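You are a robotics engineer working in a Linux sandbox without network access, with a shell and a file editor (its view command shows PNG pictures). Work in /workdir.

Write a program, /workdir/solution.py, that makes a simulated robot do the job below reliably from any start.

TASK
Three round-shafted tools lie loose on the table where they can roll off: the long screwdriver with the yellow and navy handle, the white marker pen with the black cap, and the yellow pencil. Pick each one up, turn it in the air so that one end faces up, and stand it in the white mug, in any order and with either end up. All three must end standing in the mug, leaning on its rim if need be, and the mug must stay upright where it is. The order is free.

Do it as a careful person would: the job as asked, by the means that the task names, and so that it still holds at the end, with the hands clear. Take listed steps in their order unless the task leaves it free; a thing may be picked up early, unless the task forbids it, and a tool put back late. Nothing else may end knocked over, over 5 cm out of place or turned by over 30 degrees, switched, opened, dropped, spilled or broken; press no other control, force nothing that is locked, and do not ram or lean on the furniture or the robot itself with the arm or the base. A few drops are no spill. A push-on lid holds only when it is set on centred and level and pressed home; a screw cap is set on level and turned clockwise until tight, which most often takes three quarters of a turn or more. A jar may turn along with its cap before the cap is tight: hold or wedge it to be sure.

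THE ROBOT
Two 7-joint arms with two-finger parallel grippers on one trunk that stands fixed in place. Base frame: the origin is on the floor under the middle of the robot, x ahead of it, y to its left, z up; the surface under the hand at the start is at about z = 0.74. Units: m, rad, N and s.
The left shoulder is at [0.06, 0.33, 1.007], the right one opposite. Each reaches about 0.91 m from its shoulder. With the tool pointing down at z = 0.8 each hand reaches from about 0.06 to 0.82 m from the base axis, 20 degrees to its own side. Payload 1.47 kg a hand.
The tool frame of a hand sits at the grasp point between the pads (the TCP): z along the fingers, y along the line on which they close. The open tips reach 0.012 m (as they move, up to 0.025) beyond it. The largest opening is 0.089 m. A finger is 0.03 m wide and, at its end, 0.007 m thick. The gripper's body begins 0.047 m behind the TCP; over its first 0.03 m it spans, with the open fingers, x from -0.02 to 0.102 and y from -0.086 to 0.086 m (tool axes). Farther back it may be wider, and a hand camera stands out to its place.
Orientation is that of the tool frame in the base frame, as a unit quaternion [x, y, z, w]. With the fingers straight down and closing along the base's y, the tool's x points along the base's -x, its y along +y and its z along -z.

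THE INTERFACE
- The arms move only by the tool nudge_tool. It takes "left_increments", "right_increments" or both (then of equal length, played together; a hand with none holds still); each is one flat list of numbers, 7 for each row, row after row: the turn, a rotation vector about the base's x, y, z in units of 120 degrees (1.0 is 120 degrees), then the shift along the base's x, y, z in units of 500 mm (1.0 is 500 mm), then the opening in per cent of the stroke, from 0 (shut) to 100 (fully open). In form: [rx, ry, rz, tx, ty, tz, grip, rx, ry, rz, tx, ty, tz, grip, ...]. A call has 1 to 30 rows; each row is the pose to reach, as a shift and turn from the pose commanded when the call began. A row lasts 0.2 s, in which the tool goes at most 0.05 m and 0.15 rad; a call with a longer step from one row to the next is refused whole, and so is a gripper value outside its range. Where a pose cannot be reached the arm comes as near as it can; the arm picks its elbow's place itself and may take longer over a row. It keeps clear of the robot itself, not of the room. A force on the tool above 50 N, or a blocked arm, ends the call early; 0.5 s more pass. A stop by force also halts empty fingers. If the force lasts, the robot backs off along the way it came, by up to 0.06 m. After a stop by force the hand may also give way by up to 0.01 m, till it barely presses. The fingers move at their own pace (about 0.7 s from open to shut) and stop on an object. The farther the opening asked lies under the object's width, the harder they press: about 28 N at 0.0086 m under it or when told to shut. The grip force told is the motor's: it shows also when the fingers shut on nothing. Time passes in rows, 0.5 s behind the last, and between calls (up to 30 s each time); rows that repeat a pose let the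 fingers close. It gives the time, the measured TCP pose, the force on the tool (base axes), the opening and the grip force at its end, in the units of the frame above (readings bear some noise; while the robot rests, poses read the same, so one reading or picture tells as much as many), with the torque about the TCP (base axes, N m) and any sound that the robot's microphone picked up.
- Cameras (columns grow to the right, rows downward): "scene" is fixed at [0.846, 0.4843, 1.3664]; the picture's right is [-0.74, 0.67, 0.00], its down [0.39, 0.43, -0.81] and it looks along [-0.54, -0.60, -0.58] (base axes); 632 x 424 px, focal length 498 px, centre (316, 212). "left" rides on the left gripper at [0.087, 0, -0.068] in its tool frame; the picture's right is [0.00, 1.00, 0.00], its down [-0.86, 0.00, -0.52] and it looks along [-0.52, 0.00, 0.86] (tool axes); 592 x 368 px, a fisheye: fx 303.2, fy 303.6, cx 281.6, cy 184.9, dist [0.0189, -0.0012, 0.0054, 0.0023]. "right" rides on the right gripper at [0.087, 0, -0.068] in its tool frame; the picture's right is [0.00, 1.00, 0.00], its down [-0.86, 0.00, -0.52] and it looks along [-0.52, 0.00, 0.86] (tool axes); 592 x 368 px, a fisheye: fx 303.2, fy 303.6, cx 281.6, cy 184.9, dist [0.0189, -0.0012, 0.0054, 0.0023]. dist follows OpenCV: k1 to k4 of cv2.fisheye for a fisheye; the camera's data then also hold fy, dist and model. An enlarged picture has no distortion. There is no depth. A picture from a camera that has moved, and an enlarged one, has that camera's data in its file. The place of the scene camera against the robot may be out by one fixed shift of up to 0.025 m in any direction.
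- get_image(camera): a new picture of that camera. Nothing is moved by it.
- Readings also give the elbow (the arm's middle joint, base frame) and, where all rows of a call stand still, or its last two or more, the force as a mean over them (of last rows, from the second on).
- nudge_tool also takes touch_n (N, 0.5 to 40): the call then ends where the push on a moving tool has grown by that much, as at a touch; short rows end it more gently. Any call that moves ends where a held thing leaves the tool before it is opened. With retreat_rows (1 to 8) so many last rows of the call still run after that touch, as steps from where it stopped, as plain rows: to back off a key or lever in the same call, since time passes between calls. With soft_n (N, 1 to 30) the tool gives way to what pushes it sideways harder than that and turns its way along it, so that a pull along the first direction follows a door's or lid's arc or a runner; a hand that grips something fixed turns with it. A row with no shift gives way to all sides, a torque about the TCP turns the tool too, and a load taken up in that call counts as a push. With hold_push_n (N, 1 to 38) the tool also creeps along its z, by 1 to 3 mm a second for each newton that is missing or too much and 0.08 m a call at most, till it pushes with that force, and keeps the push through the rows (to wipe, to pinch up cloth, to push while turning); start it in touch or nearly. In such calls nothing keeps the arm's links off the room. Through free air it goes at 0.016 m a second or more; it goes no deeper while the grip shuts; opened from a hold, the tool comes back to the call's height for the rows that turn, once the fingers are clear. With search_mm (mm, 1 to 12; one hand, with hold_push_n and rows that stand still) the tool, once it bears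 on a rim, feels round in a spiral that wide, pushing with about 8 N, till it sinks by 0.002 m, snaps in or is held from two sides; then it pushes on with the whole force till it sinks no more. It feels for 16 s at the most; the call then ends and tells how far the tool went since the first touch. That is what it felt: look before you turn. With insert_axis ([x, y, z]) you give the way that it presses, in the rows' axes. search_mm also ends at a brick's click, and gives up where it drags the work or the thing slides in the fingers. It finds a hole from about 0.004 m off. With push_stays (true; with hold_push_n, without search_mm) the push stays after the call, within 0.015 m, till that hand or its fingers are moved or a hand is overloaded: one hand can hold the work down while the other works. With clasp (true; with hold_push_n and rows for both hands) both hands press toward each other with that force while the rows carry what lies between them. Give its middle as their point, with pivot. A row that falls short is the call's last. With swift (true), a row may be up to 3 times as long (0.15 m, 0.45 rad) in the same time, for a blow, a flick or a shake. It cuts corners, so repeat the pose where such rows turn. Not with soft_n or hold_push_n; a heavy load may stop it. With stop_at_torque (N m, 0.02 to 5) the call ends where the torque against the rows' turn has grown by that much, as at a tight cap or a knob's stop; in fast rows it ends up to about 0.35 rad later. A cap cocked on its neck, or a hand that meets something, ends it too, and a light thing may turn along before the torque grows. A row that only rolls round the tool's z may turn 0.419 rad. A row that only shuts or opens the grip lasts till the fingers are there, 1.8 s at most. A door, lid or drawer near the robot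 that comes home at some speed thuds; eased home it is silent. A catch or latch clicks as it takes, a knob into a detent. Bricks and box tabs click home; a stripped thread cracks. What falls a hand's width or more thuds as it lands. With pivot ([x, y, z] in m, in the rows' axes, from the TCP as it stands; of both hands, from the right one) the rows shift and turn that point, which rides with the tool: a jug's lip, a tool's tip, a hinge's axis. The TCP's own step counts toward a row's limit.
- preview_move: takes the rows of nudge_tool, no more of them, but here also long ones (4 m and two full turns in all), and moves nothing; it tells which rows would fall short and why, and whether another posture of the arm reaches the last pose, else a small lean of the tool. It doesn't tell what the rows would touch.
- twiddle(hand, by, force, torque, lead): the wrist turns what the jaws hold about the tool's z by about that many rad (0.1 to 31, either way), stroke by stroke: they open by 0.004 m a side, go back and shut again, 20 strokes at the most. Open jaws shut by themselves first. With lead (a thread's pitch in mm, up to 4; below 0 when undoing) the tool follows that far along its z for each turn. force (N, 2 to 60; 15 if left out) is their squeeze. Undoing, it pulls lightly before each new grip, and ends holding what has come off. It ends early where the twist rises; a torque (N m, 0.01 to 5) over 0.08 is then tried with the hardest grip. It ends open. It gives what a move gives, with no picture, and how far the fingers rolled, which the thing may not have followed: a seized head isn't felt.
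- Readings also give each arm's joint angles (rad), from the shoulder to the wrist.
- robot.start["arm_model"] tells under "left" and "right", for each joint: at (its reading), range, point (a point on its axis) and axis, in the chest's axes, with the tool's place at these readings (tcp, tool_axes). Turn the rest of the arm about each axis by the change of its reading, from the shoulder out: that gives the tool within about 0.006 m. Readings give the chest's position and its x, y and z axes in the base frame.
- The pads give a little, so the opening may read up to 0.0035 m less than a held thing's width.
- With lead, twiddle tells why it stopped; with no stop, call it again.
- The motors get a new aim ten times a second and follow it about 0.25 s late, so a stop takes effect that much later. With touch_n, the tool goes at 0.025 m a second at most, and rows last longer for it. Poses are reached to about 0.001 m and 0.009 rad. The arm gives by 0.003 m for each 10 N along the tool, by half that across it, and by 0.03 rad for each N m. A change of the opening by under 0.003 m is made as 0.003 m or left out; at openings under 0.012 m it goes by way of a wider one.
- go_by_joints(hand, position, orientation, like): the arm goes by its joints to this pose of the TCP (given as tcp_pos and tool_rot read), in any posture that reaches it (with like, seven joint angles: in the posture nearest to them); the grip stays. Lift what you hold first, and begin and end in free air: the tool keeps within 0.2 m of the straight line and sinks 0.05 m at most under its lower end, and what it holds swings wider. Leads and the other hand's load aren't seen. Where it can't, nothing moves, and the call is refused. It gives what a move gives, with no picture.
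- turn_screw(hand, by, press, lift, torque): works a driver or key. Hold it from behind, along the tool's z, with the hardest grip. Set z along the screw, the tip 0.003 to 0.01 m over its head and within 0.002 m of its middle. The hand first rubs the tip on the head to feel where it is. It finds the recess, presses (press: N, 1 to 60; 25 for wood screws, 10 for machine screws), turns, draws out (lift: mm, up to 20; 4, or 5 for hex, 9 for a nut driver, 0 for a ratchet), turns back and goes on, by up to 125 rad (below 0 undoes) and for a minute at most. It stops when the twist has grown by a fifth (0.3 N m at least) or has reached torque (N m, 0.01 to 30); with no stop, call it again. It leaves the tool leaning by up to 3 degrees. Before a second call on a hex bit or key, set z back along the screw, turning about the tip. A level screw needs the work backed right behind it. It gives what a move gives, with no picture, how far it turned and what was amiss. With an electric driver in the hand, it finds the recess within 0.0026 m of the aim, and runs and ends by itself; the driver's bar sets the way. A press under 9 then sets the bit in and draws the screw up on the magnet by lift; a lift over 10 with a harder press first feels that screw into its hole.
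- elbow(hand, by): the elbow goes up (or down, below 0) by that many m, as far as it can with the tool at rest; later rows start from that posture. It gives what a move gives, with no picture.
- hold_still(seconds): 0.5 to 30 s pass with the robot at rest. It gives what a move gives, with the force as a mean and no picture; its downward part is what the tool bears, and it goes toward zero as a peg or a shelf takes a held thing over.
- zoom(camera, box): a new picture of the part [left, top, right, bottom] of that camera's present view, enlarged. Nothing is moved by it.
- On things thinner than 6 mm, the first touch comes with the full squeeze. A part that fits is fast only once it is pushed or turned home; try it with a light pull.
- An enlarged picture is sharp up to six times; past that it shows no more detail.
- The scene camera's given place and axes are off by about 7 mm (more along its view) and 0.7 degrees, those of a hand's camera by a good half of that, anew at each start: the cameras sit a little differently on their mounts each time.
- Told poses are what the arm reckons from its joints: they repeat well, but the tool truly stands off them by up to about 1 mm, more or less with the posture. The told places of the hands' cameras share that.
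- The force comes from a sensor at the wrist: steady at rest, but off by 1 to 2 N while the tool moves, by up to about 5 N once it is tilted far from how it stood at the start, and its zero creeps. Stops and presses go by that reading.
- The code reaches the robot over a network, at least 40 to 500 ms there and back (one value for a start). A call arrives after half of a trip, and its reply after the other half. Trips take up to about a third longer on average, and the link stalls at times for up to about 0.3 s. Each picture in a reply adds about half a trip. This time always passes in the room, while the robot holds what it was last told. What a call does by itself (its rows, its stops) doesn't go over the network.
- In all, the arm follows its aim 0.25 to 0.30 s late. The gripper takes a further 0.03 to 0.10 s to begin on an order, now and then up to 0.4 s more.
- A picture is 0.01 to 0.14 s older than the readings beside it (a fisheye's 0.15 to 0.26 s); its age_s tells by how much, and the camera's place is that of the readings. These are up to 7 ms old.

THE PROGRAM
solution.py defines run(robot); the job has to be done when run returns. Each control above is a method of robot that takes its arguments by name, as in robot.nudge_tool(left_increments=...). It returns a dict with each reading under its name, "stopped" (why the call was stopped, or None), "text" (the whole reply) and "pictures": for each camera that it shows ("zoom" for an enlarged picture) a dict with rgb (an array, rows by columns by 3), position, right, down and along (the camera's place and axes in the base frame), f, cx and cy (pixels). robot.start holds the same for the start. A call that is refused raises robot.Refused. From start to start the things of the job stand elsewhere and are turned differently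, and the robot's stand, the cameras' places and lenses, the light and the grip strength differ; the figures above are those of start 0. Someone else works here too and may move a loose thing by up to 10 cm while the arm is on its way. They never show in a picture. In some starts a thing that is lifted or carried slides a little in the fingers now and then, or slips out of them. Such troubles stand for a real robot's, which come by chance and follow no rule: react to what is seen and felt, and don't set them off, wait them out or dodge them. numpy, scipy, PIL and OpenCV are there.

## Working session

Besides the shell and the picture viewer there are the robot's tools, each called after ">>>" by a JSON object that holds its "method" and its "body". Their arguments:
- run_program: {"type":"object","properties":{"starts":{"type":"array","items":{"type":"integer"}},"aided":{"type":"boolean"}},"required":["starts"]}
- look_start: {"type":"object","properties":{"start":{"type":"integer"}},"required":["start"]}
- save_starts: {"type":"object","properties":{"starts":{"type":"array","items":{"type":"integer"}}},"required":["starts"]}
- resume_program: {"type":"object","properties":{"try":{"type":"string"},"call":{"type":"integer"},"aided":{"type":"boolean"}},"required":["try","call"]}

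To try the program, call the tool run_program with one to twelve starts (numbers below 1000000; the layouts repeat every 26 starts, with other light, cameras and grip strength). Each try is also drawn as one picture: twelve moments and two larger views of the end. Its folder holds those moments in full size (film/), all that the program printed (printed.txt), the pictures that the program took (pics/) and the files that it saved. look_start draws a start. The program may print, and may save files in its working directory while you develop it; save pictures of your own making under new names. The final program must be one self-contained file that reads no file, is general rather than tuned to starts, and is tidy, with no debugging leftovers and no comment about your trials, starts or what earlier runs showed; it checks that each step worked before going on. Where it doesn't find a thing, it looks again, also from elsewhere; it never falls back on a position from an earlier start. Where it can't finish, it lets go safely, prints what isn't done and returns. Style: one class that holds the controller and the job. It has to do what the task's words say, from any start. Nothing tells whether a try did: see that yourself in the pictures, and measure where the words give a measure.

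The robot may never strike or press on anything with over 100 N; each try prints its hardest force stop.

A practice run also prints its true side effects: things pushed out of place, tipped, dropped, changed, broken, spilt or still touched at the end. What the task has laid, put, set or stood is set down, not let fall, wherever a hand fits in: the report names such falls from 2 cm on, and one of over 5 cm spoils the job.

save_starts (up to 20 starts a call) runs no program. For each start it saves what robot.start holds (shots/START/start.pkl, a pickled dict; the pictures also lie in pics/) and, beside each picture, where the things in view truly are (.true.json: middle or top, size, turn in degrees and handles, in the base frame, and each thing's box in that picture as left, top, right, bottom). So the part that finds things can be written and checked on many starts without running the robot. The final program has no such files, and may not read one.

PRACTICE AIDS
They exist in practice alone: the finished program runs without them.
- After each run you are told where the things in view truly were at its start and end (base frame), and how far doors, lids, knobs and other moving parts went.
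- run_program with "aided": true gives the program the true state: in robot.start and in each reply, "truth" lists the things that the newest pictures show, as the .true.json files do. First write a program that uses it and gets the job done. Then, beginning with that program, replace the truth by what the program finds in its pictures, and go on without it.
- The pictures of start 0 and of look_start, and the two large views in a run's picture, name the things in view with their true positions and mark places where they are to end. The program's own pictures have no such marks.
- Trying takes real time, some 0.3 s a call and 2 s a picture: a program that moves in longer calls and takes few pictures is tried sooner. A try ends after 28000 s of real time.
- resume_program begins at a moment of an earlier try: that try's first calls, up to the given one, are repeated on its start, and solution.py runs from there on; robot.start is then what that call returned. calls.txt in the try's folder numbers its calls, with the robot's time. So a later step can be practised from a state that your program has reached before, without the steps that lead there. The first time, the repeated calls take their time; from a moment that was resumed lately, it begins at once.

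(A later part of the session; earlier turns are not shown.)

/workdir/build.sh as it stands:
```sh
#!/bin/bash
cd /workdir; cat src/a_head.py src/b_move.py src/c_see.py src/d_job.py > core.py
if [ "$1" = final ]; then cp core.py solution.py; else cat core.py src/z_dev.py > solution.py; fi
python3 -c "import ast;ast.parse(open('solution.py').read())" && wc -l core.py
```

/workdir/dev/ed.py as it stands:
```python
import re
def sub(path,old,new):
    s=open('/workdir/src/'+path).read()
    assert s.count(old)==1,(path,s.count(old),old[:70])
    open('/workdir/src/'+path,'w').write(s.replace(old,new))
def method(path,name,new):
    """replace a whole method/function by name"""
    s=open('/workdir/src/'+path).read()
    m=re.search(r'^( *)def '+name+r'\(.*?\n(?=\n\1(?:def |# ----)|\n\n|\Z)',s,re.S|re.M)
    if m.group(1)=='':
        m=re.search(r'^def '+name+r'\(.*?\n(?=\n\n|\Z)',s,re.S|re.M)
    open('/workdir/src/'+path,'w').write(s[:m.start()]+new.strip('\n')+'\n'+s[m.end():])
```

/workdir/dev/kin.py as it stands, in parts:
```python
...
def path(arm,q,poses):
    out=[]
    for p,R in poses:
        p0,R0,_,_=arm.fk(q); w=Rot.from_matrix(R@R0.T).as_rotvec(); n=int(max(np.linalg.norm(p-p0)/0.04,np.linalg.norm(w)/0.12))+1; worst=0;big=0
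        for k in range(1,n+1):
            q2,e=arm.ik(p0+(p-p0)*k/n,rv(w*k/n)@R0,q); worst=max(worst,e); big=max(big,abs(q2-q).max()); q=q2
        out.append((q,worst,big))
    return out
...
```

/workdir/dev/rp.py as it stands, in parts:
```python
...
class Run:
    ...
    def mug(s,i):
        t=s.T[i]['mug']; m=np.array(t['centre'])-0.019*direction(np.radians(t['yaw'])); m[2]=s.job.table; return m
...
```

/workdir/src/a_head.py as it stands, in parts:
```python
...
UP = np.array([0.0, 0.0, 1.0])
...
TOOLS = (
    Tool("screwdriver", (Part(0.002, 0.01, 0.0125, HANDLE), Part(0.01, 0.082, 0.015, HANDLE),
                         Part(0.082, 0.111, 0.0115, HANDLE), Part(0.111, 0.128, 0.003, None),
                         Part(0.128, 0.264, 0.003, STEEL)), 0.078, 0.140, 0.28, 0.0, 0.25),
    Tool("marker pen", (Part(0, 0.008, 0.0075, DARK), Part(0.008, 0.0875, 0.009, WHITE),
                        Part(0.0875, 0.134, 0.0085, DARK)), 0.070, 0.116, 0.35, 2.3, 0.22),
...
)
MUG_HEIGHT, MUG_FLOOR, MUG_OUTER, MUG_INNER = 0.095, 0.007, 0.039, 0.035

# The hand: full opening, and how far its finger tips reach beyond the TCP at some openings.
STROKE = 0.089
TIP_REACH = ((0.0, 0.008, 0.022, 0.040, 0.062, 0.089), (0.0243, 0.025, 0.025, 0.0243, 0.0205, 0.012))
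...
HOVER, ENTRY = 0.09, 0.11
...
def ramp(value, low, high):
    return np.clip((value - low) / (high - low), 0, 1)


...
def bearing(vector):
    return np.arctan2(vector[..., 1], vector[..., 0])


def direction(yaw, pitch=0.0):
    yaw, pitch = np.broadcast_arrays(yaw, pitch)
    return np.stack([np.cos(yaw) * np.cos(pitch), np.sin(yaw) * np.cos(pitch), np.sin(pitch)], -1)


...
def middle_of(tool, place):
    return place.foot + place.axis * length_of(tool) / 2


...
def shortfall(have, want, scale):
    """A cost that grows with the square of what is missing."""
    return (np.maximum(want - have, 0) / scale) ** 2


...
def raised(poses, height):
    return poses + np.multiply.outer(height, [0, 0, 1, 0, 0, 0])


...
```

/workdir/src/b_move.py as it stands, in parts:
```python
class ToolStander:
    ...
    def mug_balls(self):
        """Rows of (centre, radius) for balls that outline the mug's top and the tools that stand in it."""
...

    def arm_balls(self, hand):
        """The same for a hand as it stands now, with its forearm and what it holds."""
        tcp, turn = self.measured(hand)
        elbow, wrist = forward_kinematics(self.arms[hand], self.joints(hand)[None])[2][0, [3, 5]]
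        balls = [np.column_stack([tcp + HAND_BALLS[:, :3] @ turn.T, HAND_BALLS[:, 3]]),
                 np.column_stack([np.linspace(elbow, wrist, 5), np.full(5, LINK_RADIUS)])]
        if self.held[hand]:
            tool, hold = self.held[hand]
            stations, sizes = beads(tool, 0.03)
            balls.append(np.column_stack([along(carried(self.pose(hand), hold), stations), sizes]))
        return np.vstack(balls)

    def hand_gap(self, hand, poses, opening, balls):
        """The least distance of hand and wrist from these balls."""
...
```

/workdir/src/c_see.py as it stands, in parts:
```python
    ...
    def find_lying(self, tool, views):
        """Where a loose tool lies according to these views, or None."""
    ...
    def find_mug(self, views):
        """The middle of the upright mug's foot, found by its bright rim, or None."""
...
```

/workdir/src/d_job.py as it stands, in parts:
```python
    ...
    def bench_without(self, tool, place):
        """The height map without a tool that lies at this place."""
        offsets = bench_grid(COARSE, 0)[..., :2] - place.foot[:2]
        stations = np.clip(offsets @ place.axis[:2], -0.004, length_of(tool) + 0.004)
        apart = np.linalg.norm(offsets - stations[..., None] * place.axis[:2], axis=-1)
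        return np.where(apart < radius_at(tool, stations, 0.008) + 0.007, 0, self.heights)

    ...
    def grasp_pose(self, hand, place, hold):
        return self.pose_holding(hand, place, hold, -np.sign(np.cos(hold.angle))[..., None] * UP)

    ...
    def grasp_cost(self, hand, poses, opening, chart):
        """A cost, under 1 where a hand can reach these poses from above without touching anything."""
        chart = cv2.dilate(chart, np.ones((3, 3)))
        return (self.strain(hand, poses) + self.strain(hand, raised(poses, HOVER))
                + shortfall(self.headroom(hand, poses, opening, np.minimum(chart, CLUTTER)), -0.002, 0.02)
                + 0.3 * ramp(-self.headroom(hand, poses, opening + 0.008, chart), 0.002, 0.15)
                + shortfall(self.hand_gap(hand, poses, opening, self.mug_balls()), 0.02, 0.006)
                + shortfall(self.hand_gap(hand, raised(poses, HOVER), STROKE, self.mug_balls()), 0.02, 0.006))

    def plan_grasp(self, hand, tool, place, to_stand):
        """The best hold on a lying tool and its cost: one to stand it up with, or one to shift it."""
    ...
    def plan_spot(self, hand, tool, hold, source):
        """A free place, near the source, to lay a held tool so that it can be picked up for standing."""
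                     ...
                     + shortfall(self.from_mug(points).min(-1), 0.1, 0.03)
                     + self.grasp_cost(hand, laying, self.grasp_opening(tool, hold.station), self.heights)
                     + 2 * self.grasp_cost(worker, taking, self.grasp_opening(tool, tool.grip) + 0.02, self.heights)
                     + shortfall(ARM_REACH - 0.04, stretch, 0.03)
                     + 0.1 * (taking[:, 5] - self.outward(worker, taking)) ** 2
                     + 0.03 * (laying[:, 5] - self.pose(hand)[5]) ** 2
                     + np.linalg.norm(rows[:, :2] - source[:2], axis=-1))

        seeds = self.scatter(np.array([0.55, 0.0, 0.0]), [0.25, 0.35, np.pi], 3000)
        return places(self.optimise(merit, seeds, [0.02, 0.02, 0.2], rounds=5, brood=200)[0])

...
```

View /workdir/runs/020_start91/film.png

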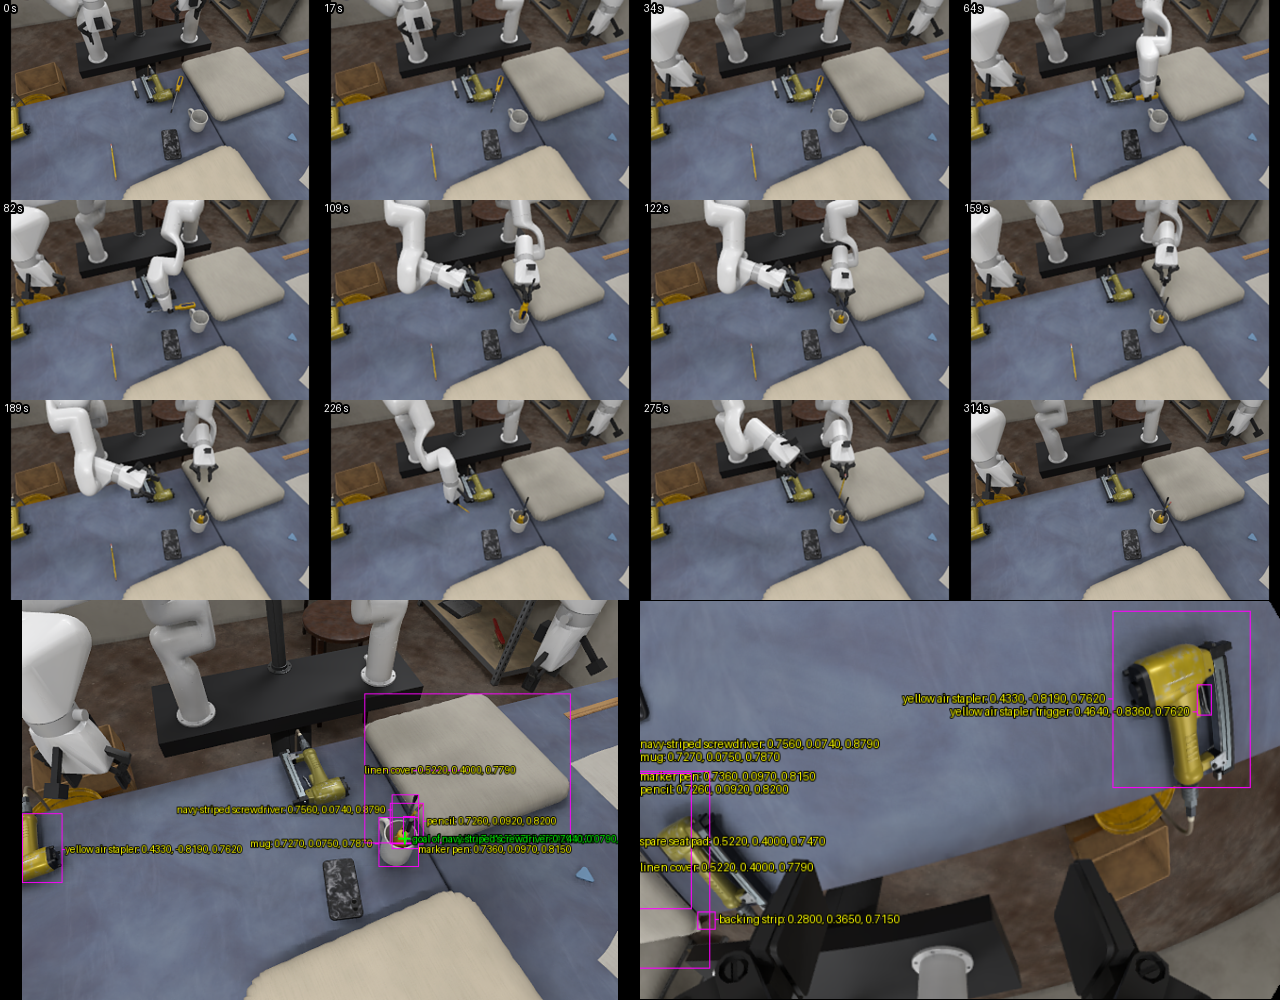

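```bash
cd /workdir && sed -n 18,62p runs/020_start91/log.txt | cut -c1-220; ls runs/020_start91/pics runs/020_start91/film
```

```text
find_mug: [0.7392 0.0764 0.7382] s=0.84 ERR= (0.4s)
find_lying: screwdriver s=0.73 c=[0.5216 0.0506 0.7532] yaw=-34.3 el=0.0 (1.7s)
find_lying: marker pen s=0.71 c=[ 0.4067 -0.1639  0.7472] yaw=-0.4 el=0.0 (2.6s)
find_lying: pencil s=0.79 c=[ 0.787  -0.3613  0.742 ] yaw=177.4 el=0.0 (1.0s)
plan_grasp: left screwdriver stand=True [0.14   0.28   0.0147] cost=9.74 (0.0s)
plan_grasp: left screwdriver stand=False [0.06   0.075  0.0121] cost=0.11 (0.0s)
plan_grasp: right screwdriver stand=False [0.06   0.075  0.0121] cost=0.17 (0.0s)
> pick left screwdriver [0.06   0.075  0.0121]
  #17 nudge l n=20 t=46.5 p=[0.4625, 0.0908, 0.8553] F=[0.1, 0.2, 0.0] w=0.0887 q=[0.8, 0.2, -0.27, 2.13, 0.06, 0.89, -0.1]   
  #18 get_image left
refit_lying: screwdriver s=0.59 c=[0.5208 0.051  0.7532] yaw=-34.5 el=0.0 (0.1s)
  #19 nudge l n=2 t=47.8 p=[0.4618, 0.0908, 0.8449] F=[-0.1, -0.3, 0.1] w=0.05 q=[0.86, 0.22, -0.33, 2.14, 0.09, 0.87, -0.12]   
  #20 nudge l n=15 t=51.4 p=[0.4629, 0.0918, 0.7713] F=[0.0, 0.1, -0.2] w=0.05 q=[0.82, 0.38, -0.29, 2.18, 0.16, 0.68, -0.18] touch  
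  #21 nudge l n=9 t=53.8 p=[0.4625, 0.0905, 0.7641] F=[0.3, 0.4, -0.2] w=0.05 q=[0.82, 0.4, -0.28, 2.18, 0.17, 0.66, -0.18] touch stopped in row 9 (left hand): the force on the tool changed by as much as was asked; the c
  #22 nudge l n=3 t=55.0 p=[0.462, 0.0914, 0.7661] F=[-0.2, -0.2, -0.1] w=0.0295 q=[0.82, 0.39, -0.28, 2.18, 0.17, 0.66, -0.18]   
  #23 nudge l n=10 t=57.6 p=[0.462, 0.0916, 0.8561] F=[0.1, 0.0, -1.3] w=0.0295 q=[0.83, 0.2, -0.31, 2.13, 0.07, 0.89, -0.11]   
> lay_down left
plan_spot: c=[ 0.6086 -0.0118  0.7532] yaw=-98.2 el=0.0 merit=-0.50 (0.4s)
plan_path: bulge=[0.   0.   0.03 0.   0.   0.  ] merit=-0.02 (0.8s)
  #24 nudge l n=21 t=63.6 p=[0.619, 0.0584, 0.8557] F=[0.2, -0.1, -1.1] w=0.0295 q=[0.61, 0.64, -0.18, 1.47, 0.04, 1.06, -1.27]   
  #25 nudge l n=17 t=67.6 p=[0.6188, 0.058, 0.7707] F=[-0.3, -0.5, -0.9] w=0.0295 q=[0.59, 0.77, -0.15, 1.52, 0.04, 0.89, -1.27] touch  
  #26 nudge l n=13 t=69.7 p=[0.6191, 0.058, 0.7661] F=[0.1, 0.1, 0.7] w=0.0295 q=[0.59, 0.78, -0.15, 1.5, 0.05, 0.89, -1.26] touch stopped in row 7 (left hand): the force on the tool changed by as much as was asked; the 
  #27 nudge l n=3 t=71.1 p=[0.6191, 0.0581, 0.7661] F=[-0.5, -0.4, 0.0] w=0.05 q=[0.59, 0.78, -0.15, 1.5, 0.05, 0.89, -1.26]   
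  #28 nudge l n=10 t=73.7 p=[0.6185, 0.0589, 0.8563] F=[0.6, 0.1, -0.3] w=0.05 q=[0.58, 0.65, -0.15, 1.46, 0.02, 1.07, -1.26]   
plan_grasp: left screwdriver stand=True [0.14   0.28   0.0147] cost=0.04 (0.0s)
> pick left screwdriver [0.14   0.28   0.0147]
  #29 nudge l n=5 t=75.3 p=[0.6071, -0.0239, 0.8575] F=[0.0, -0.4, 0.3] w=0.0887 q=[0.76, 0.89, -0.18, 1.05, -0.12, 1.35, -1.04]   
  #30 get_image left
refit_lying: screwdriver s=0.74 c=[ 0.6072 -0.0118  0.7532] yaw=-98.2 el=0.0 (0.1s)
  #31 nudge l n=2 t=76.6 p=[0.6051, -0.0238, 0.8474] F=[-0.1, 0.1, -0.2] w=0.0255 q=[0.76, 0.89, -0.17, 1.07, -0.11, 1.33, -1.04]   
  #32 nudge l n=15 t=80.2 p=[0.6059, -0.0239, 0.7729] F=[-0.4, -0.6, -0.1] w=0.0255 q=[0.75, 0.98, -0.16, 1.13, -0.12, 1.18, -1.01] touch  
  #33 nudge l n=8 t=82.3 p=[0.6062, -0.0241, 0.7685] F=[-0.2, 0.0, 1.0] w=0.026 q=[0.75, 0.99, -0.16, 1.13, -0.12, 1.17, -1.01] touch stopped in row 7 (left hand): the force on the tool changed by as much as was asked; t
  #34 nudge l n=3 t=83.9 p=[0.6061, -0.0241, 0.7685] F=[0.0, -0.3, 0.2] w=0.0065 q=[0.75, 0.99, -0.16, 1.13, -0.12, 1.17, -1.01]   
  #35 nudge l n=10 t=86.6 p=[0.6057, -0.0241, 0.8589] F=[0.6, -0.3, -0.9] w=0.0065 q=[0.75, 0.88, -0.15, 1.06, -0.13, 1.34, -1.03]   
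> stand_in_mug left
plan_path: bulge=[ 0.03  0.04  0.01 -0.03  0.18 -0.03] merit=-0.12 (0.7s)
  #36 nudge l n=30 t=93.9 p=[0.6364, 0.1085, 1.0095] F=[1.4, -0.1, 0.4] w=0.0065 q=[1.01, 0.26, -0.64, 2.37, 0.07, -0.61, 0.05]   
  #37 nudge l n=7 t=95.9 p=[0.6311, 0.1071, 1.0156] F=[1.9, -0.5, 0.3] w=0.0065 q=[0.96, 0.31, -0.56, 2.39, 0.14, -0.79, 0.1]   
plan_path: bulge=[-0.01  0.04  0.04 -0.08 -0.02 -0.06] merit=-0.09 (0.6s)
  #38 nudge r n=24 t=102.0 p=[0.5502, -0.0588, 1.0033] F=[-0.3, -0.3, -0.2] w=0.0887 q=[0.96, 0.23, -0.61, 2.56, -0.33, -0.96, 0.26]   
  #39 get_image right
  #40 nudge r n=10 t=104.8 p=[0.6165, -0.1118, 0.9875] F=[0.7, 0.1, 0.0] w=0.0887 q=[0.45, 0.64, -0.58, 1.97, -1.1, -1.31, 0.7]   
  #41 get_image right
find_mug: [0.7427 0.0782 0.7382] s=0.85 ERR= (0.1s)
measure_hold: [0.1406 0.2731 0.014 ] s=0.51 c=[0.6437 0.1038 1.0034] yaw=-74.7 el=89.7 (0.2s)
runs/020_start91/film:
00_0s.png
01_17s.png
02_34s.png
03_64s.png
04_82s.png
05_109s.png
06_122s.png
07_159s.png
08_189s.png
09_226s.png
10_275s.png
11_314s.png

runs/020_start91/pics:
000_left.json
000_left.png
000_right.json
000_right.png
000_scene.json
000_scene.png
001_left.json
001_left.png
002_right.json
002_right.png
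005_left.json
005_left.png
008_left.json
008_left.png
010_left.json
010_left.png
015_right.json
015_right.png
018_right.json
018_right.png
020_right.json
020_right.png
025_left.json
025_left.png
041_left.json
041_left.png
053_right.json
053_right.png
055_right.json
055_right.png
058_right.json
058_right.png
068_right.json
068_right.png
070_right.json
070_right.png
071_left.json
071_left.png
075_left.json
075_left.png
085_right.json
085_right.png
088_right.json
088_right.png
090_right.json
090_right.png
100_right.json
100_right.png
102_right.json
102_right.png
103_left.json
103_left.png
107_right.json
107_right.png
124_left.json
124_left.png
135_right.json
135_right.png
137_right.json
137_right.png
139_right.json
139_right.png
148_right.json
148_right.png
150_right.json
150_right.png
151_left.json
151_left.png
```

```bash
cd /workdir && grep -n -E "merit=-[0-9]{2,}|SHORT|go_by|!!!|> " runs/020_start93/log.txt | cut -c1-220; cat dev/rp.py; cat dev/lg.sh
```

```text
25:> pick left screwdriver [0.06  0.    0.011]
34:> lay_down left
43:> pick left screwdriver [0.14   0.28   0.0147]
52:> stand_in_mug left
85:> pick left marker pen [0.116 0.35  0.022]
86:plan_path: bulge=[-0.09  0.14 -0.01 -0.2   0.46  0.68] merit=-624.31 (0.5s)
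87:  #55 nudge r n=30 t=143.9 p=[0.5328, -0.462, 1.0361] F=[0.1, 0.0, 0.0] w=0.089 q=[2.71, -0.76, -2.7, 0.81, 2.82, -1.66, -3.06]   SHORT
88:plan_path: bulge=[-0.07 -0.05 -0.09 -0.13 -0.13 -0.19] merit=-61.66 (0.6s)
89:  #56 nudge r n=13 t=147.7 p=[0.5405, -0.5115, 1.0301] F=[0.1, 0.2, -0.5] w=0.089 q=[2.7, -0.83, -2.88, 0.65, 2.94, -1.66, -3.05]   SHORT
90:  #57 go_by r n=0 t=153.0 p=[0.5481, -0.5087, 1.0383] F=[0.1, 0.3, -0.3] w=0.089 q=[-0.31, 0.14, -0.04, 1.66, 0.01, 1.34, -0.0]   
99:!!! follow the marker pen slipped out of the fingers score 0.46388430992330726
102:> locate marker pen
110:> pick left marker pen [0.116 0.35  0.022]
120:> stand_in_mug left
153:> pick left pencil [0.148  0.22   0.0255]
164:> stand_in_mug left
"""replay harness: rp.Run(name) -> .job with calibration, .view(call), .truth(call)"""
import pickle,sys,numpy as np,glob,os
exec(open('/workdir/core.py').read())
np.set_printoptions(precision=1,suppress=True,linewidth=170)
NM={'screwdriver':'navy-striped screwdriver'}
def cloth_level(rgb):
    c=np.log(cv2.GaussianBlur(rgb.astype(np.float32),(0,0),1.6)+4); lit=c[c[...,1]>np.log(45)]; b=lit[:,2]-lit[:,0]
    t=np.percentile(b,85)
    for _ in range(3): t=np.median(b[abs(b-t)<0.08])
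    return np.exp(np.median(lit[np.argsort(abs(b-t))[:len(lit)//6]],0))-4
class Fake:
    def __init__(s,st): s.start=st
class Run:
    def __init__(s,name,calib=True):
        s.name=name; s.R=R=pickle.load(open(f'/workdir/runs/{name}/rec.pkl','rb')); s.job=j=ToolStander(Fake(R[0][2]))
        s.read=[];s.T=[];rd={};T={}
        if os.environ.get('LEVEL'):
            lv=float(os.environ['LEVEL']); rng=np.random.default_rng(1); G={h:lv/cloth_level(R[0][2]['pictures'][h]['rgb'])[1] for h in SIDE}
            cast=np.exp([float(x) for x in os.environ.get('CAST','0,0,0').split(',')])
            for n,k,r in R:
                if n=='get_image':
                    p=r['pictures'][k['camera']]; im=p['rgb']*G[k['camera']]*cast
                    if os.environ.get('BLUR'): im=cv2.GaussianBlur(im,(0,0),float(os.environ['BLUR']))
                    p['rgb']=np.uint8(np.clip(im+float(os.environ.get('NOISE',0))*rng.normal(size=im.shape),0,255))
        for n,k,r in R:
            rd={**rd,**r}; T={**T,**{a['name']:a for a in r.get('truth') or []}}; s.read.append(rd); s.T.append(T)
        s.shots=[i for i,(n,k,r) in enumerate(R) if n=='get_image']
        s.raw=[s.rawview(i) for i in s.shots[:8]]
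        if calib:
            j.calibrate(s.raw); s.V=[j.develop(v) for v in s.raw]; j.map_heights(s.V)
    def at(s,i): s.job.reading=s.read[i]
    def rawview(s,i):
        s.at(i); h=s.R[i][1]['camera']; return s.job.raw_view(h,s.R[i][2]['pictures'][h])
    def view(s,i): return s.job.develop(s.rawview(i))
    def rgb(s,i): return list(s.R[i][2]['pictures'].values())[0]['rgb']
    def tr(s,tool,i): return s.T[i][NM.get(tool.name,tool.name)]
    def lying(s,tool,i):
        t=s.tr(tool,i); a=direction(np.radians(t['yaw']))*(-1 if tool.name=='pencil' else 1)
        return Place(np.array(t['centre'])-a*length_of(tool)/2,a)
    def mug(s,i):
        t=s.T[i]['mug']; m=np.array(t['centre'])-0.019*direction(np.radians(t['yaw'])); m[2]=s.job.table; return m
def outline(im,view,tool,place,sc,col):
    across=unit(np.cross(place.axis,view.position-place.foot))
    for p in tool.parts:
        q=np.array([place.foot+st*place.axis+sg*p.radius*across for st,sg in ((p.start,1),(p.end,1),(p.end,-1),(p.start,-1))])
        cv2.polylines(im,[np.rint((project(view,q)+0.5)*sc-0.5).astype(np.int32)],True,col,1)
def crop(run,i,view,items,sc=3,size=(300,220),maps=None):
    im=run.rgb(i)[:,:,::-1] if maps is None else np.uint8(np.nan_to_num(view.maps[...,maps])*255)
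    im=cv2.resize(np.ascontiguousarray(im),None,fx=sc,fy=sc,interpolation=cv2.INTER_CUBIC)
    for tool,place,col in items: outline(im,view,tool,place,sc,col)
    c=project(view,middle_of(items[0][0],items[0][1])[None])[0]
    x0=int(np.clip(c[0]-size[0]/2,0,592-size[0]));y0=int(np.clip(c[1]-size[1]/2,0,368-size[1]))
    o=im[int(y0*sc):int(y0*sc)+int(size[1]*sc),int(x0*sc):int(x0*sc)+int(size[0]*sc)].copy(); cv2.putText(o,f'{run.name[4:]} {i}',(5,18),0,0.6,(0,255,255),1); return o
def sheet(ims,nc):
    ims=list(ims)
    while len(ims)%nc: ims.append(ims[0]*0)
    cv2.imwrite('/workdir/dev/o.png',np.vstack([np.hstack(ims[i:i+nc]) for i in range(0,len(ims),nc)]))
#!/bin/bash
# lg.sh run [from] [to]: compact log
grep -v get_image /workdir/runs/$1/log.txt | sed -e 's/nudge //' -e 's/, /,/g' -e 's/stopped in row \([0-9]*\) ([a-z]* hand): /STOP\1 /' -e 's/the force on the tool changed by/dF/' -e 's/  */ /g' | cut -c1-${4:-170} | sed -n "${2:-1},${3:-999}p"
```

```bash
cd /workdir && sed -n 52,135p runs/020_start93/log.txt | cut -c1-190 | grep -v touch
```

```text
> stand_in_mug left
plan_path: bulge=[ 0.01 -0.01  0.03 -0.11  0.09 -0.09] merit=-0.06 (0.7s)
  #36 nudge l n=30 t=97.1 p=[0.682, 0.138, 1.0137] F=[0.2, -0.8, -1.4] w=0.0064 q=[0.98, 0.36, -0.7, 2.24, 0.02, -0.53, 0.12]   
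  #37 nudge l n=8 t=99.4 p=[0.6837, 0.1528, 1.0152] F=[0.4, -1.2, -1.3] w=0.0064 q=[0.87, 0.41, -0.61, 2.26, 0.06, -0.74, 0.21]   
plan_path: bulge=[ 0.01 -0.    0.04  0.14  0.    0.02] merit=-0.76 (0.5s)
  #38 nudge r n=25 t=105.6 p=[0.6189, -0.0193, 1.0034] F=[-0.1, -0.2, 0.1] w=0.089 q=[2.48, -1.15, -1.58, 2.24, 0.45, -0.81, -1.46]   
  #39 get_image right
  #40 nudge r n=10 t=109.1 p=[0.6909, -0.067, 0.9876] F=[-0.4, 0.3, -0.3] w=0.089 q=[2.3, -1.2, -1.69, 1.96, 0.34, 0.03, -1.61]   
  #41 get_image right
find_mug: [0.7922 0.1332 0.7388] s=0.84 ERR= (0.1s)
measure_hold: [0.1378 0.3106 0.0128] s=0.51 c=[0.6961 0.1504 1.006 ] yaw=165.0 el=88.1 (0.2s)
plan_insertion: [ 0.014  -0.0037 -0.0012  0.0002 -0.2621] merit=-0.00 pose=[ 0.7943  0.1327  0.8875 -0.3269 -1.2184 -0.2622] (0.4s)
plan_path: bulge=[ 0.   -0.01  0.02  0.04 -0.03  0.04] merit=-0.01 (0.7s)
  #42 nudge l n=8 t=113.1 p=[0.7936, 0.1325, 0.9977] F=[0.3, -0.9, -1.3] w=0.0064 q=[0.52, 0.68, -0.39, 1.77, -0.22, -0.56, 0.4]   
  #43 get_image right
find_mug: [0.7922 0.1333 0.7388] s=0.66 ERR= (0.1s)
measure_hold: [0.1388 0.3198 0.0129] s=0.52 c=[0.8056 0.1294 0.987 ] yaw=180.0 el=89.4 (0.1s)
plan_insertion: [ 0.0144 -0.0036  0.0013  0.0008 -0.2642] merit=-0.00 pose=[ 0.7949  0.1329  0.8886 -0.3269 -1.2065 -0.2634] (0.2s)
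  #44 nudge l n=2 t=115.0 p=[0.7949, 0.1334, 0.9988] F=[0.4, -0.5, -1.3] w=0.0064 q=[0.48, 0.67, -0.36, 1.76, -0.26, -0.55, 0.42]   
  #47 nudge l n=3 t=124.1 p=[0.7952, 0.1332, 0.89] F=[0.3, -0.8, -0.3] w=0.0259 q=[0.49, 0.93, -0.37, 1.7, -0.13, -0.73, 0.37]   
  #48 nudge l n=12 t=127.2 p=[0.7491, 0.1456, 0.9057] F=[0.1, -0.8, -0.3] w=0.0259 q=[0.54, 0.79, -0.39, 1.94, -0.12, -0.82, 0.34]   
  #49 nudge l n=8 t=129.5 p=[0.6754, 0.1656, 0.9702] F=[0.3, -0.8, -0.2] w=0.0259 q=[0.62, 0.45, -0.44, 2.29, -0.13, -0.83, 0.25]   
  #50 nudge r n=2 t=131.1 p=[0.6878, -0.0655, 0.9874] F=[0.3, 0.1, -0.2] w=0.089 q=[2.29, -1.2, -1.68, 1.97, 0.34, 0.02, -1.61]   
  #51 get_image right
plan_path: bulge=[ 0.01  0.01 -0.    0.13 -0.17 -0.08] merit=-0.57 (0.5s)
  #52 nudge r n=16 t=135.8 p=[0.5864, 0.0061, 1.0476] F=[-0.1, 0.7, -0.2] w=0.089 q=[2.71, -1.1, -1.44, 2.1, 0.82, -1.14, -1.59]   
  #53 get_image right
  #54 get_image left
find_mug: [0.7919 0.1329 0.7388] s=0.76 ERR= (0.2s)
find_standing: screwdriver s=0.53 c=[0.8068 0.1316 0.8778] yaw=177.1 el=89.4 foot=[16.3 -1.4] (0.4s)
plan_grasp: left marker pen stand=True [0.116 0.35  0.022] cost=0.37 (0.0s)
> pick left marker pen [0.116 0.35  0.022]
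plan_path: bulge=[-0.09  0.14 -0.01 -0.2   0.46  0.68] merit=-624.31 (0.5s)
  #55 nudge r n=30 t=143.9 p=[0.5328, -0.462, 1.0361] F=[0.1, 0.0, 0.0] w=0.089 q=[2.71, -0.76, -2.7, 0.81, 2.82, -1.66, -3.06]   SHORT
plan_path: bulge=[-0.07 -0.05 -0.09 -0.13 -0.13 -0.19] merit=-61.66 (0.6s)
  #56 nudge r n=13 t=147.7 p=[0.5405, -0.5115, 1.0301] F=[0.1, 0.2, -0.5] w=0.089 q=[2.7, -0.83, -2.88, 0.65, 2.94, -1.66, -3.05]   SHORT
  #57 go_by r n=0 t=153.0 p=[0.5481, -0.5087, 1.0383] F=[0.1, 0.3, -0.3] w=0.089 q=[-0.31, 0.14, -0.04, 1.66, 0.01, 1.34, -0.0]   
  #58 nudge l n=23 t=158.3 p=[0.4651, -0.1136, 0.8576] F=[0.0, -0.4, -0.2] w=0.089 q=[0.96, 0.81, -0.36, 1.19, 0.48, 1.48, 0.54]   
  #59 get_image left
refit_lying: marker pen s=0.46 c=[ 0.4099 -0.1131  0.7478] yaw=-1.1 el=0.0 (0.1s)
  #60 nudge l n=2 t=159.8 p=[0.4656, -0.114, 0.8489] F=[-0.1, -0.3, 0.4] w=0.0371 q=[0.96, 0.83, -0.36, 1.19, 0.47, 1.47, 0.53]   
  #63 nudge l n=3 t=167.6 p=[0.4663, -0.1144, 0.7687] F=[-0.3, -0.6, 0.4] w=0.0205 q=[0.97, 0.94, -0.35, 1.24, 0.53, 1.32, 0.48]   
  #64 nudge l n=10 t=169.0 p=[0.4666, -0.1141, 0.8097] F=[-0.3, 0.0, 0.1] w=0.0 q=[0.97, 0.87, -0.36, 1.23, 0.5, 1.39, 0.51]  stopped in row 5 (left hand): the held thing left the tool; the 
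!!! follow the marker pen slipped out of the fingers score 0.46388430992330726
  #65 nudge l n=3 t=170.7 p=[0.4664, -0.114, 0.8095] F=[-0.2, 0.1, 0.0] w=0.0198 q=[0.97, 0.88, -0.36, 1.23, 0.5, 1.39, 0.51]   
  #66 nudge l n=11 t=173.6 p=[0.4666, -0.1139, 0.8999] F=[0.1, -0.3, 0.0] w=0.0198 q=[0.94, 0.78, -0.36, 1.12, 0.46, 1.57, 0.57]   
> locate marker pen
  #67 nudge l n=27 t=179.7 p=[0.5484, 0.5079, 1.0389] F=[0.3, -0.4, -0.1] w=0.089 q=[0.49, 0.22, -0.94, 1.66, 0.18, 1.35, -0.13]   
  #68 nudge r n=15 t=183.4 p=[0.4823, -0.1881, 0.9628] F=[-0.1, 0.0, -0.1] w=0.089 q=[0.04, -0.15, 0.27, 2.23, 0.08, 0.96, -0.29]   
  #69 get_image right
  #70 nudge r n=9 t=186.2 p=[0.3781, -0.0176, 0.9621] F=[0.0, 0.2, -0.1] w=0.089 q=[0.22, -0.16, 0.54, 2.23, 0.08, 0.95, 0.16]   
  #71 get_image right
find_lying: marker pen s=0.60 c=[ 0.4086 -0.1133  0.7478] yaw=-0.9 el=0.0 (0.5s)
plan_grasp: left marker pen stand=True [0.116 0.35  0.022] cost=0.36 (0.0s)
> pick left marker pen [0.116 0.35  0.022]
  #72 nudge r n=22 t=192.2 p=[0.5475, -0.5088, 1.0389] F=[0.4, 0.5, -0.4] w=0.089 q=[-0.28, 0.14, -0.08, 1.67, 0.01, 1.34, -0.01]   
  #73 nudge l n=28 t=198.6 p=[0.4643, -0.114, 0.8581] F=[0.0, -0.1, 0.2] w=0.089 q=[0.96, 0.8, -0.35, 1.2, 0.46, 1.47, 0.55]   
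  #74 get_image left
refit_lying: marker pen s=0.46 c=[ 0.4096 -0.1118  0.7478] yaw=-1.4 el=0.0 (0.1s)
  #75 nudge l n=2 t=200.6 p=[0.4669, -0.1132, 0.8482] F=[0.3, -0.8, 0.2] w=0.0371 q=[0.95, 0.83, -0.34, 1.18, 0.46, 1.47, 0.53]   
  #78 nudge l n=3 t=208.0 p=[0.4668, -0.113, 0.7689] F=[1.2, 0.3, 2.1] w=0.0205 q=[0.96, 0.94, -0.34, 1.24, 0.51, 1.33, 0.48]   
  #79 nudge l n=10 t=210.7 p=[0.4663, -0.1128, 0.8587] F=[0.0, -0.6, -0.2] w=0.0205 q=[0.95, 0.82, -0.34, 1.18, 0.46, 1.48, 0.54]   
> stand_in_mug left
plan_path: bulge=[0.   0.   0.03 0.   0.   0.  ] merit=-0.02 (0.8s)
  #80 nudge l n=30 t=218.2 p=[0.6733, 0.1667, 0.9898] F=[0.0, -0.7, -0.4] w=0.0198 q=[0.73, 0.38, -0.58, 2.3, -0.23, -0.74, 0.34]   
plan_path: bulge=[ 0.03 -0.02 -0.03 -0.16 -0.05 -0.25] merit=-0.22 (0.6s)
  #81 nudge r n=25 t=224.5 p=[0.6303, 0.0051, 1.0584] F=[0.0, 0.6, -0.4] w=0.089 q=[-0.2, 0.28, 0.9, 2.08, 0.68, -0.28, -0.81]   
  #82 get_image right
  #83 nudge r n=12 t=227.9 p=[0.6876, -0.0671, 0.9876] F=[0.1, 0.6, -0.5] w=0.089 q=[-0.86, 1.26, 1.44, 1.99, -0.06, 0.01, -1.27]   
  #84 get_image right
find_mug: [0.7922 0.1329 0.7388] s=0.75 ERR= (0.1s)
find_standing: screwdriver s=0.47 c=[0.8057 0.1301 0.8778] yaw=-168.2 el=89.3 foot=[15.2 -2.5] (0.3s)
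measure_hold: [0.1181 0.3535 0.0204] s=0.60 c=[0.6917 0.1612 0.9319] yaw=131.5 el=89.9 (0.2s)
plan_insertion: [-0.0095  0.0181  0.0054 -0.0019 -0.2644] merit=-0.00 pose=[ 0.7649  0.1558  0.871  -0.3164 -1.1696 -0.2647] (0.4s)
plan_path: bulge=[0.   0.   0.03 0.   0.   0.  ] merit=-0.02 (0.7s)
  #85 nudge l n=8 t=232.1 p=[0.765, 0.1551, 0.9811] F=[0.2, -0.5, -0.3] w=0.0198 q=[0.54, 0.62, -0.46, 1.91, -0.33, -0.61, 0.48]   
  #86 get_image right
find_mug: [0.7921 0.1326 0.7388] s=0.61 ERR= (0.1s)
```

```bash
cd /workdir && python3 - <<'E'
import sys; sys.path.insert(0,'dev')
from ed import *
sub('a_head.py','''MUG_HEIGHT, MUG_FLOOR, MUG_OUTER, MUG_INNER = 0.095, 0.007, 0.039, 0.035
''','''MUG_HEIGHT, MUG_FLOOR, MUG_OUTER, MUG_INNER = 0.095, 0.007, 0.039, 0.035
# A ball that wraps the mug's handle: its distance from the axis, its height and its radius.
EAR_OFFSET, EAR_HEIGHT, EAR_RADIUS = 0.055, 0.055, 0.025
''')
sub('b_move.py','''    def arm_balls(self, hand):
        """The same for a hand''','''    def ear_balls(self):
        """The same for the mug's handle, whichever way it may point."""
        ring = direction(np.linspace(0, 2 * np.pi, 16, endpoint=False)) * EAR_OFFSET
        return np.column_stack([self.mug + ring + EAR_HEIGHT * UP, np.full(len(ring), EAR_RADIUS)])

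    def arm_balls(self, hand):
        """The same for a hand''')
sub('d_job.py','''                + shortfall(self.hand_gap(hand, poses, opening, self.mug_balls()), 0.02, 0.006)
''','''                + ramp(self.hand_gap(hand, poses, opening, self.ear_balls()), 0.012, 0.0)
                + shortfall(self.hand_gap(hand, poses, opening, self.mug_balls()), 0.02, 0.006)
''')
E
./build.sh; cat > dev/spot.py <<'E'
exec(open('/workdir/dev/rp.py').read())
np.set_printoptions(precision=3,suppress=True,linewidth=170)
for d in sorted(sum((glob.glob('/workdir/runs/'+g) for g in sys.argv[1:]),[])):
    r=Run(os.path.basename(d)); j=r.job; j.mug=j.find_mug(r.V); tool=TOOLS[0]; place=j.find_lying(tool,r.V)
    h=j.worker; hold,c=j.plan_grasp(h,tool,place,False); j.heights=j.bench_without(tool,place)
    src=raised(j.grasp_pose(h,place,hold),HOVER); j.pose=lambda hand:src
    sc={}; o=j.optimise
    def opt(*a,**k):
        x=o(*a,**k); sc['m']=x[1]; return x
    j.optimise=opt
    spot=j.plan_spot(h,tool,hold,src); lay=j.grasp_pose(h,spot,hold); h2,c2=j.plan_grasp(h,tool,spot,True); take=j.grasp_pose(h,spot,h2)
    print(r.name,'mug',j.mug[:2],f'shift {c:.2f} spot',middle_of(tool,spot)[:2],f'{np.degrees(bearing(spot.axis)):.0f} merit {sc["m"]:.2f} stand {c2:.2f} ear',j.hand_gap(h,lay[None],0.05,j.ear_balls()),j.hand_gap(h,take[None],0.026,j.ear_balls()))
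E
python3 dev/spot.py '020*' '016*' '014*'
```

```text
1272 core.py
014_start43 mug [0.744 0.152] shift 0.39 spot [0.518 0.176] 11 merit -0.41 stand 0.02 ear [0.113] [0.02]
014_start45 mug [0.771 0.119] shift 0.39 spot [ 0.607 -0.001] -97 merit -0.35 stand 0.04 ear [0.021] [0.094]
014_start46 mug [0.669 0.119] shift 0.39 spot [ 0.56 -0.05] -93 merit -0.33 stand 0.03 ear [0.015] [0.098]
014_start47 mug [0.837 0.173] shift 0.39 spot [0.618 0.044] -85 merit -0.30 stand 0.03 ear [0.091] [0.129]
014_start48 mug [0.722 0.186] shift 0.39 spot [0.611 0.019] -91 merit -0.33 stand 0.03 ear [0.016] [0.098]
014_start49 mug [0.818 0.13 ] shift 0.39 spot [0.57  0.137] 2 merit -0.13 stand 0.00 ear [0.138] [0.039]
014_start50 mug [0.784 0.168] shift 0.39 spot [ 0.573 -0.011] -80 merit -0.27 stand 0.02 ear [0.106] [0.152]
014_start51 mug [0.745 0.102] shift 0.39 spot [ 0.509 -0.149] 31 merit -0.54 stand 0.05 ear [0.23] [0.131]
016_start57 mug [0.804 0.069] shift 0.11 spot [0.543 0.086] -4 merit -0.07 stand 0.00 ear [0.149] [0.054]
016_start58 mug [0.813 0.066] shift 0.11 spot [0.539 0.087] 1 merit -0.07 stand 0.01 ear [0.161] [0.065]
016_start59 mug [0.783 0.135] shift 0.39 spot [0.491 0.139] 1 merit -0.13 stand 0.01 ear [0.183] [0.082]
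016_start62 mug [0.669 0.119] shift 0.39 spot [ 0.56  -0.049] -93 merit -0.33 stand 0.03 ear [0.015] [0.098]
016_start70 mug [0.781 0.084] shift 0.14 spot [ 0.562 -0.04 ] -90 merit -0.29 stand 0.03 ear [0.084] [0.129]
016_start72 mug [0.67  0.118] shift 0.39 spot [ 0.56  -0.049] -93 merit -0.32 stand 0.03 ear [0.015] [0.097]
016_start74 mug [0.723 0.187] shift 0.39 spot [0.612 0.021] -91 merit -0.33 stand 0.03 ear [0.016] [0.098]
016_start75 mug [0.816 0.129] shift 0.39 spot [0.583 0.136] -1 merit -0.14 stand 0.00 ear [0.124] [0.025]
020_start104 mug [0.67 0.12] shift 0.39 spot [ 0.521 -0.12 ] -119 merit -0.48 stand 0.05 ear [0.071] [0.178]
020_start80 mug [0.742 0.093] shift 0.09 spot [0.511 0.093] 4 merit -0.20 stand 0.01 ear [0.121] [0.023]
020_start81 mug [0.749 0.15 ] shift 0.39 spot [ 0.527 -0.099] 20 merit -0.45 stand 0.03 ear [0.216] [0.131]
020_start82 mug [0.767 0.143] shift 0.39 spot [ 0.609 -0.003] -99 merit -0.36 stand 0.04 ear [0.03] [0.111]
020_start86 mug [0.759 0.182] shift 0.39 spot [0.597 0.048] -62 merit -0.23 stand 0.01 ear [0.066] [0.083]
020_start89 mug [0.779 0.142] shift 0.26 spot [0.608 0.001] -97 merit -0.34 stand 0.04 ear [0.045] [0.113]
020_start90 mug [0.771 0.12 ] shift 0.39 spot [0.55 0.13] 9 merit -0.81 stand 0.06 ear [0.108] [0.012]
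020_start91 mug [0.739 0.076] shift 0.11 spot [0.514 0.094] 4 merit -0.12 stand 0.01 ear [0.11] [0.016]
020_start93 mug [0.795 0.133] shift 0.39 spot [0.613 0.018] -101 merit -0.37 stand 0.05 ear [0.033] [0.104]
020_start94 mug [0.827 0.136] shift 0.39 spot [0.622 0.033] -92 merit -0.38 stand 0.04 ear [0.063] [0.108]
```

```bash
cd /workdir && python3 - <<'E'
import sys; sys.path.insert(0,'dev')
from ed import *
sub('d_job.py','[0.25, 0.35, np.pi], 3000)','[0.25, 0.35, np.pi], 6000)')
E
./build.sh
```

```text
1272 core.py
```

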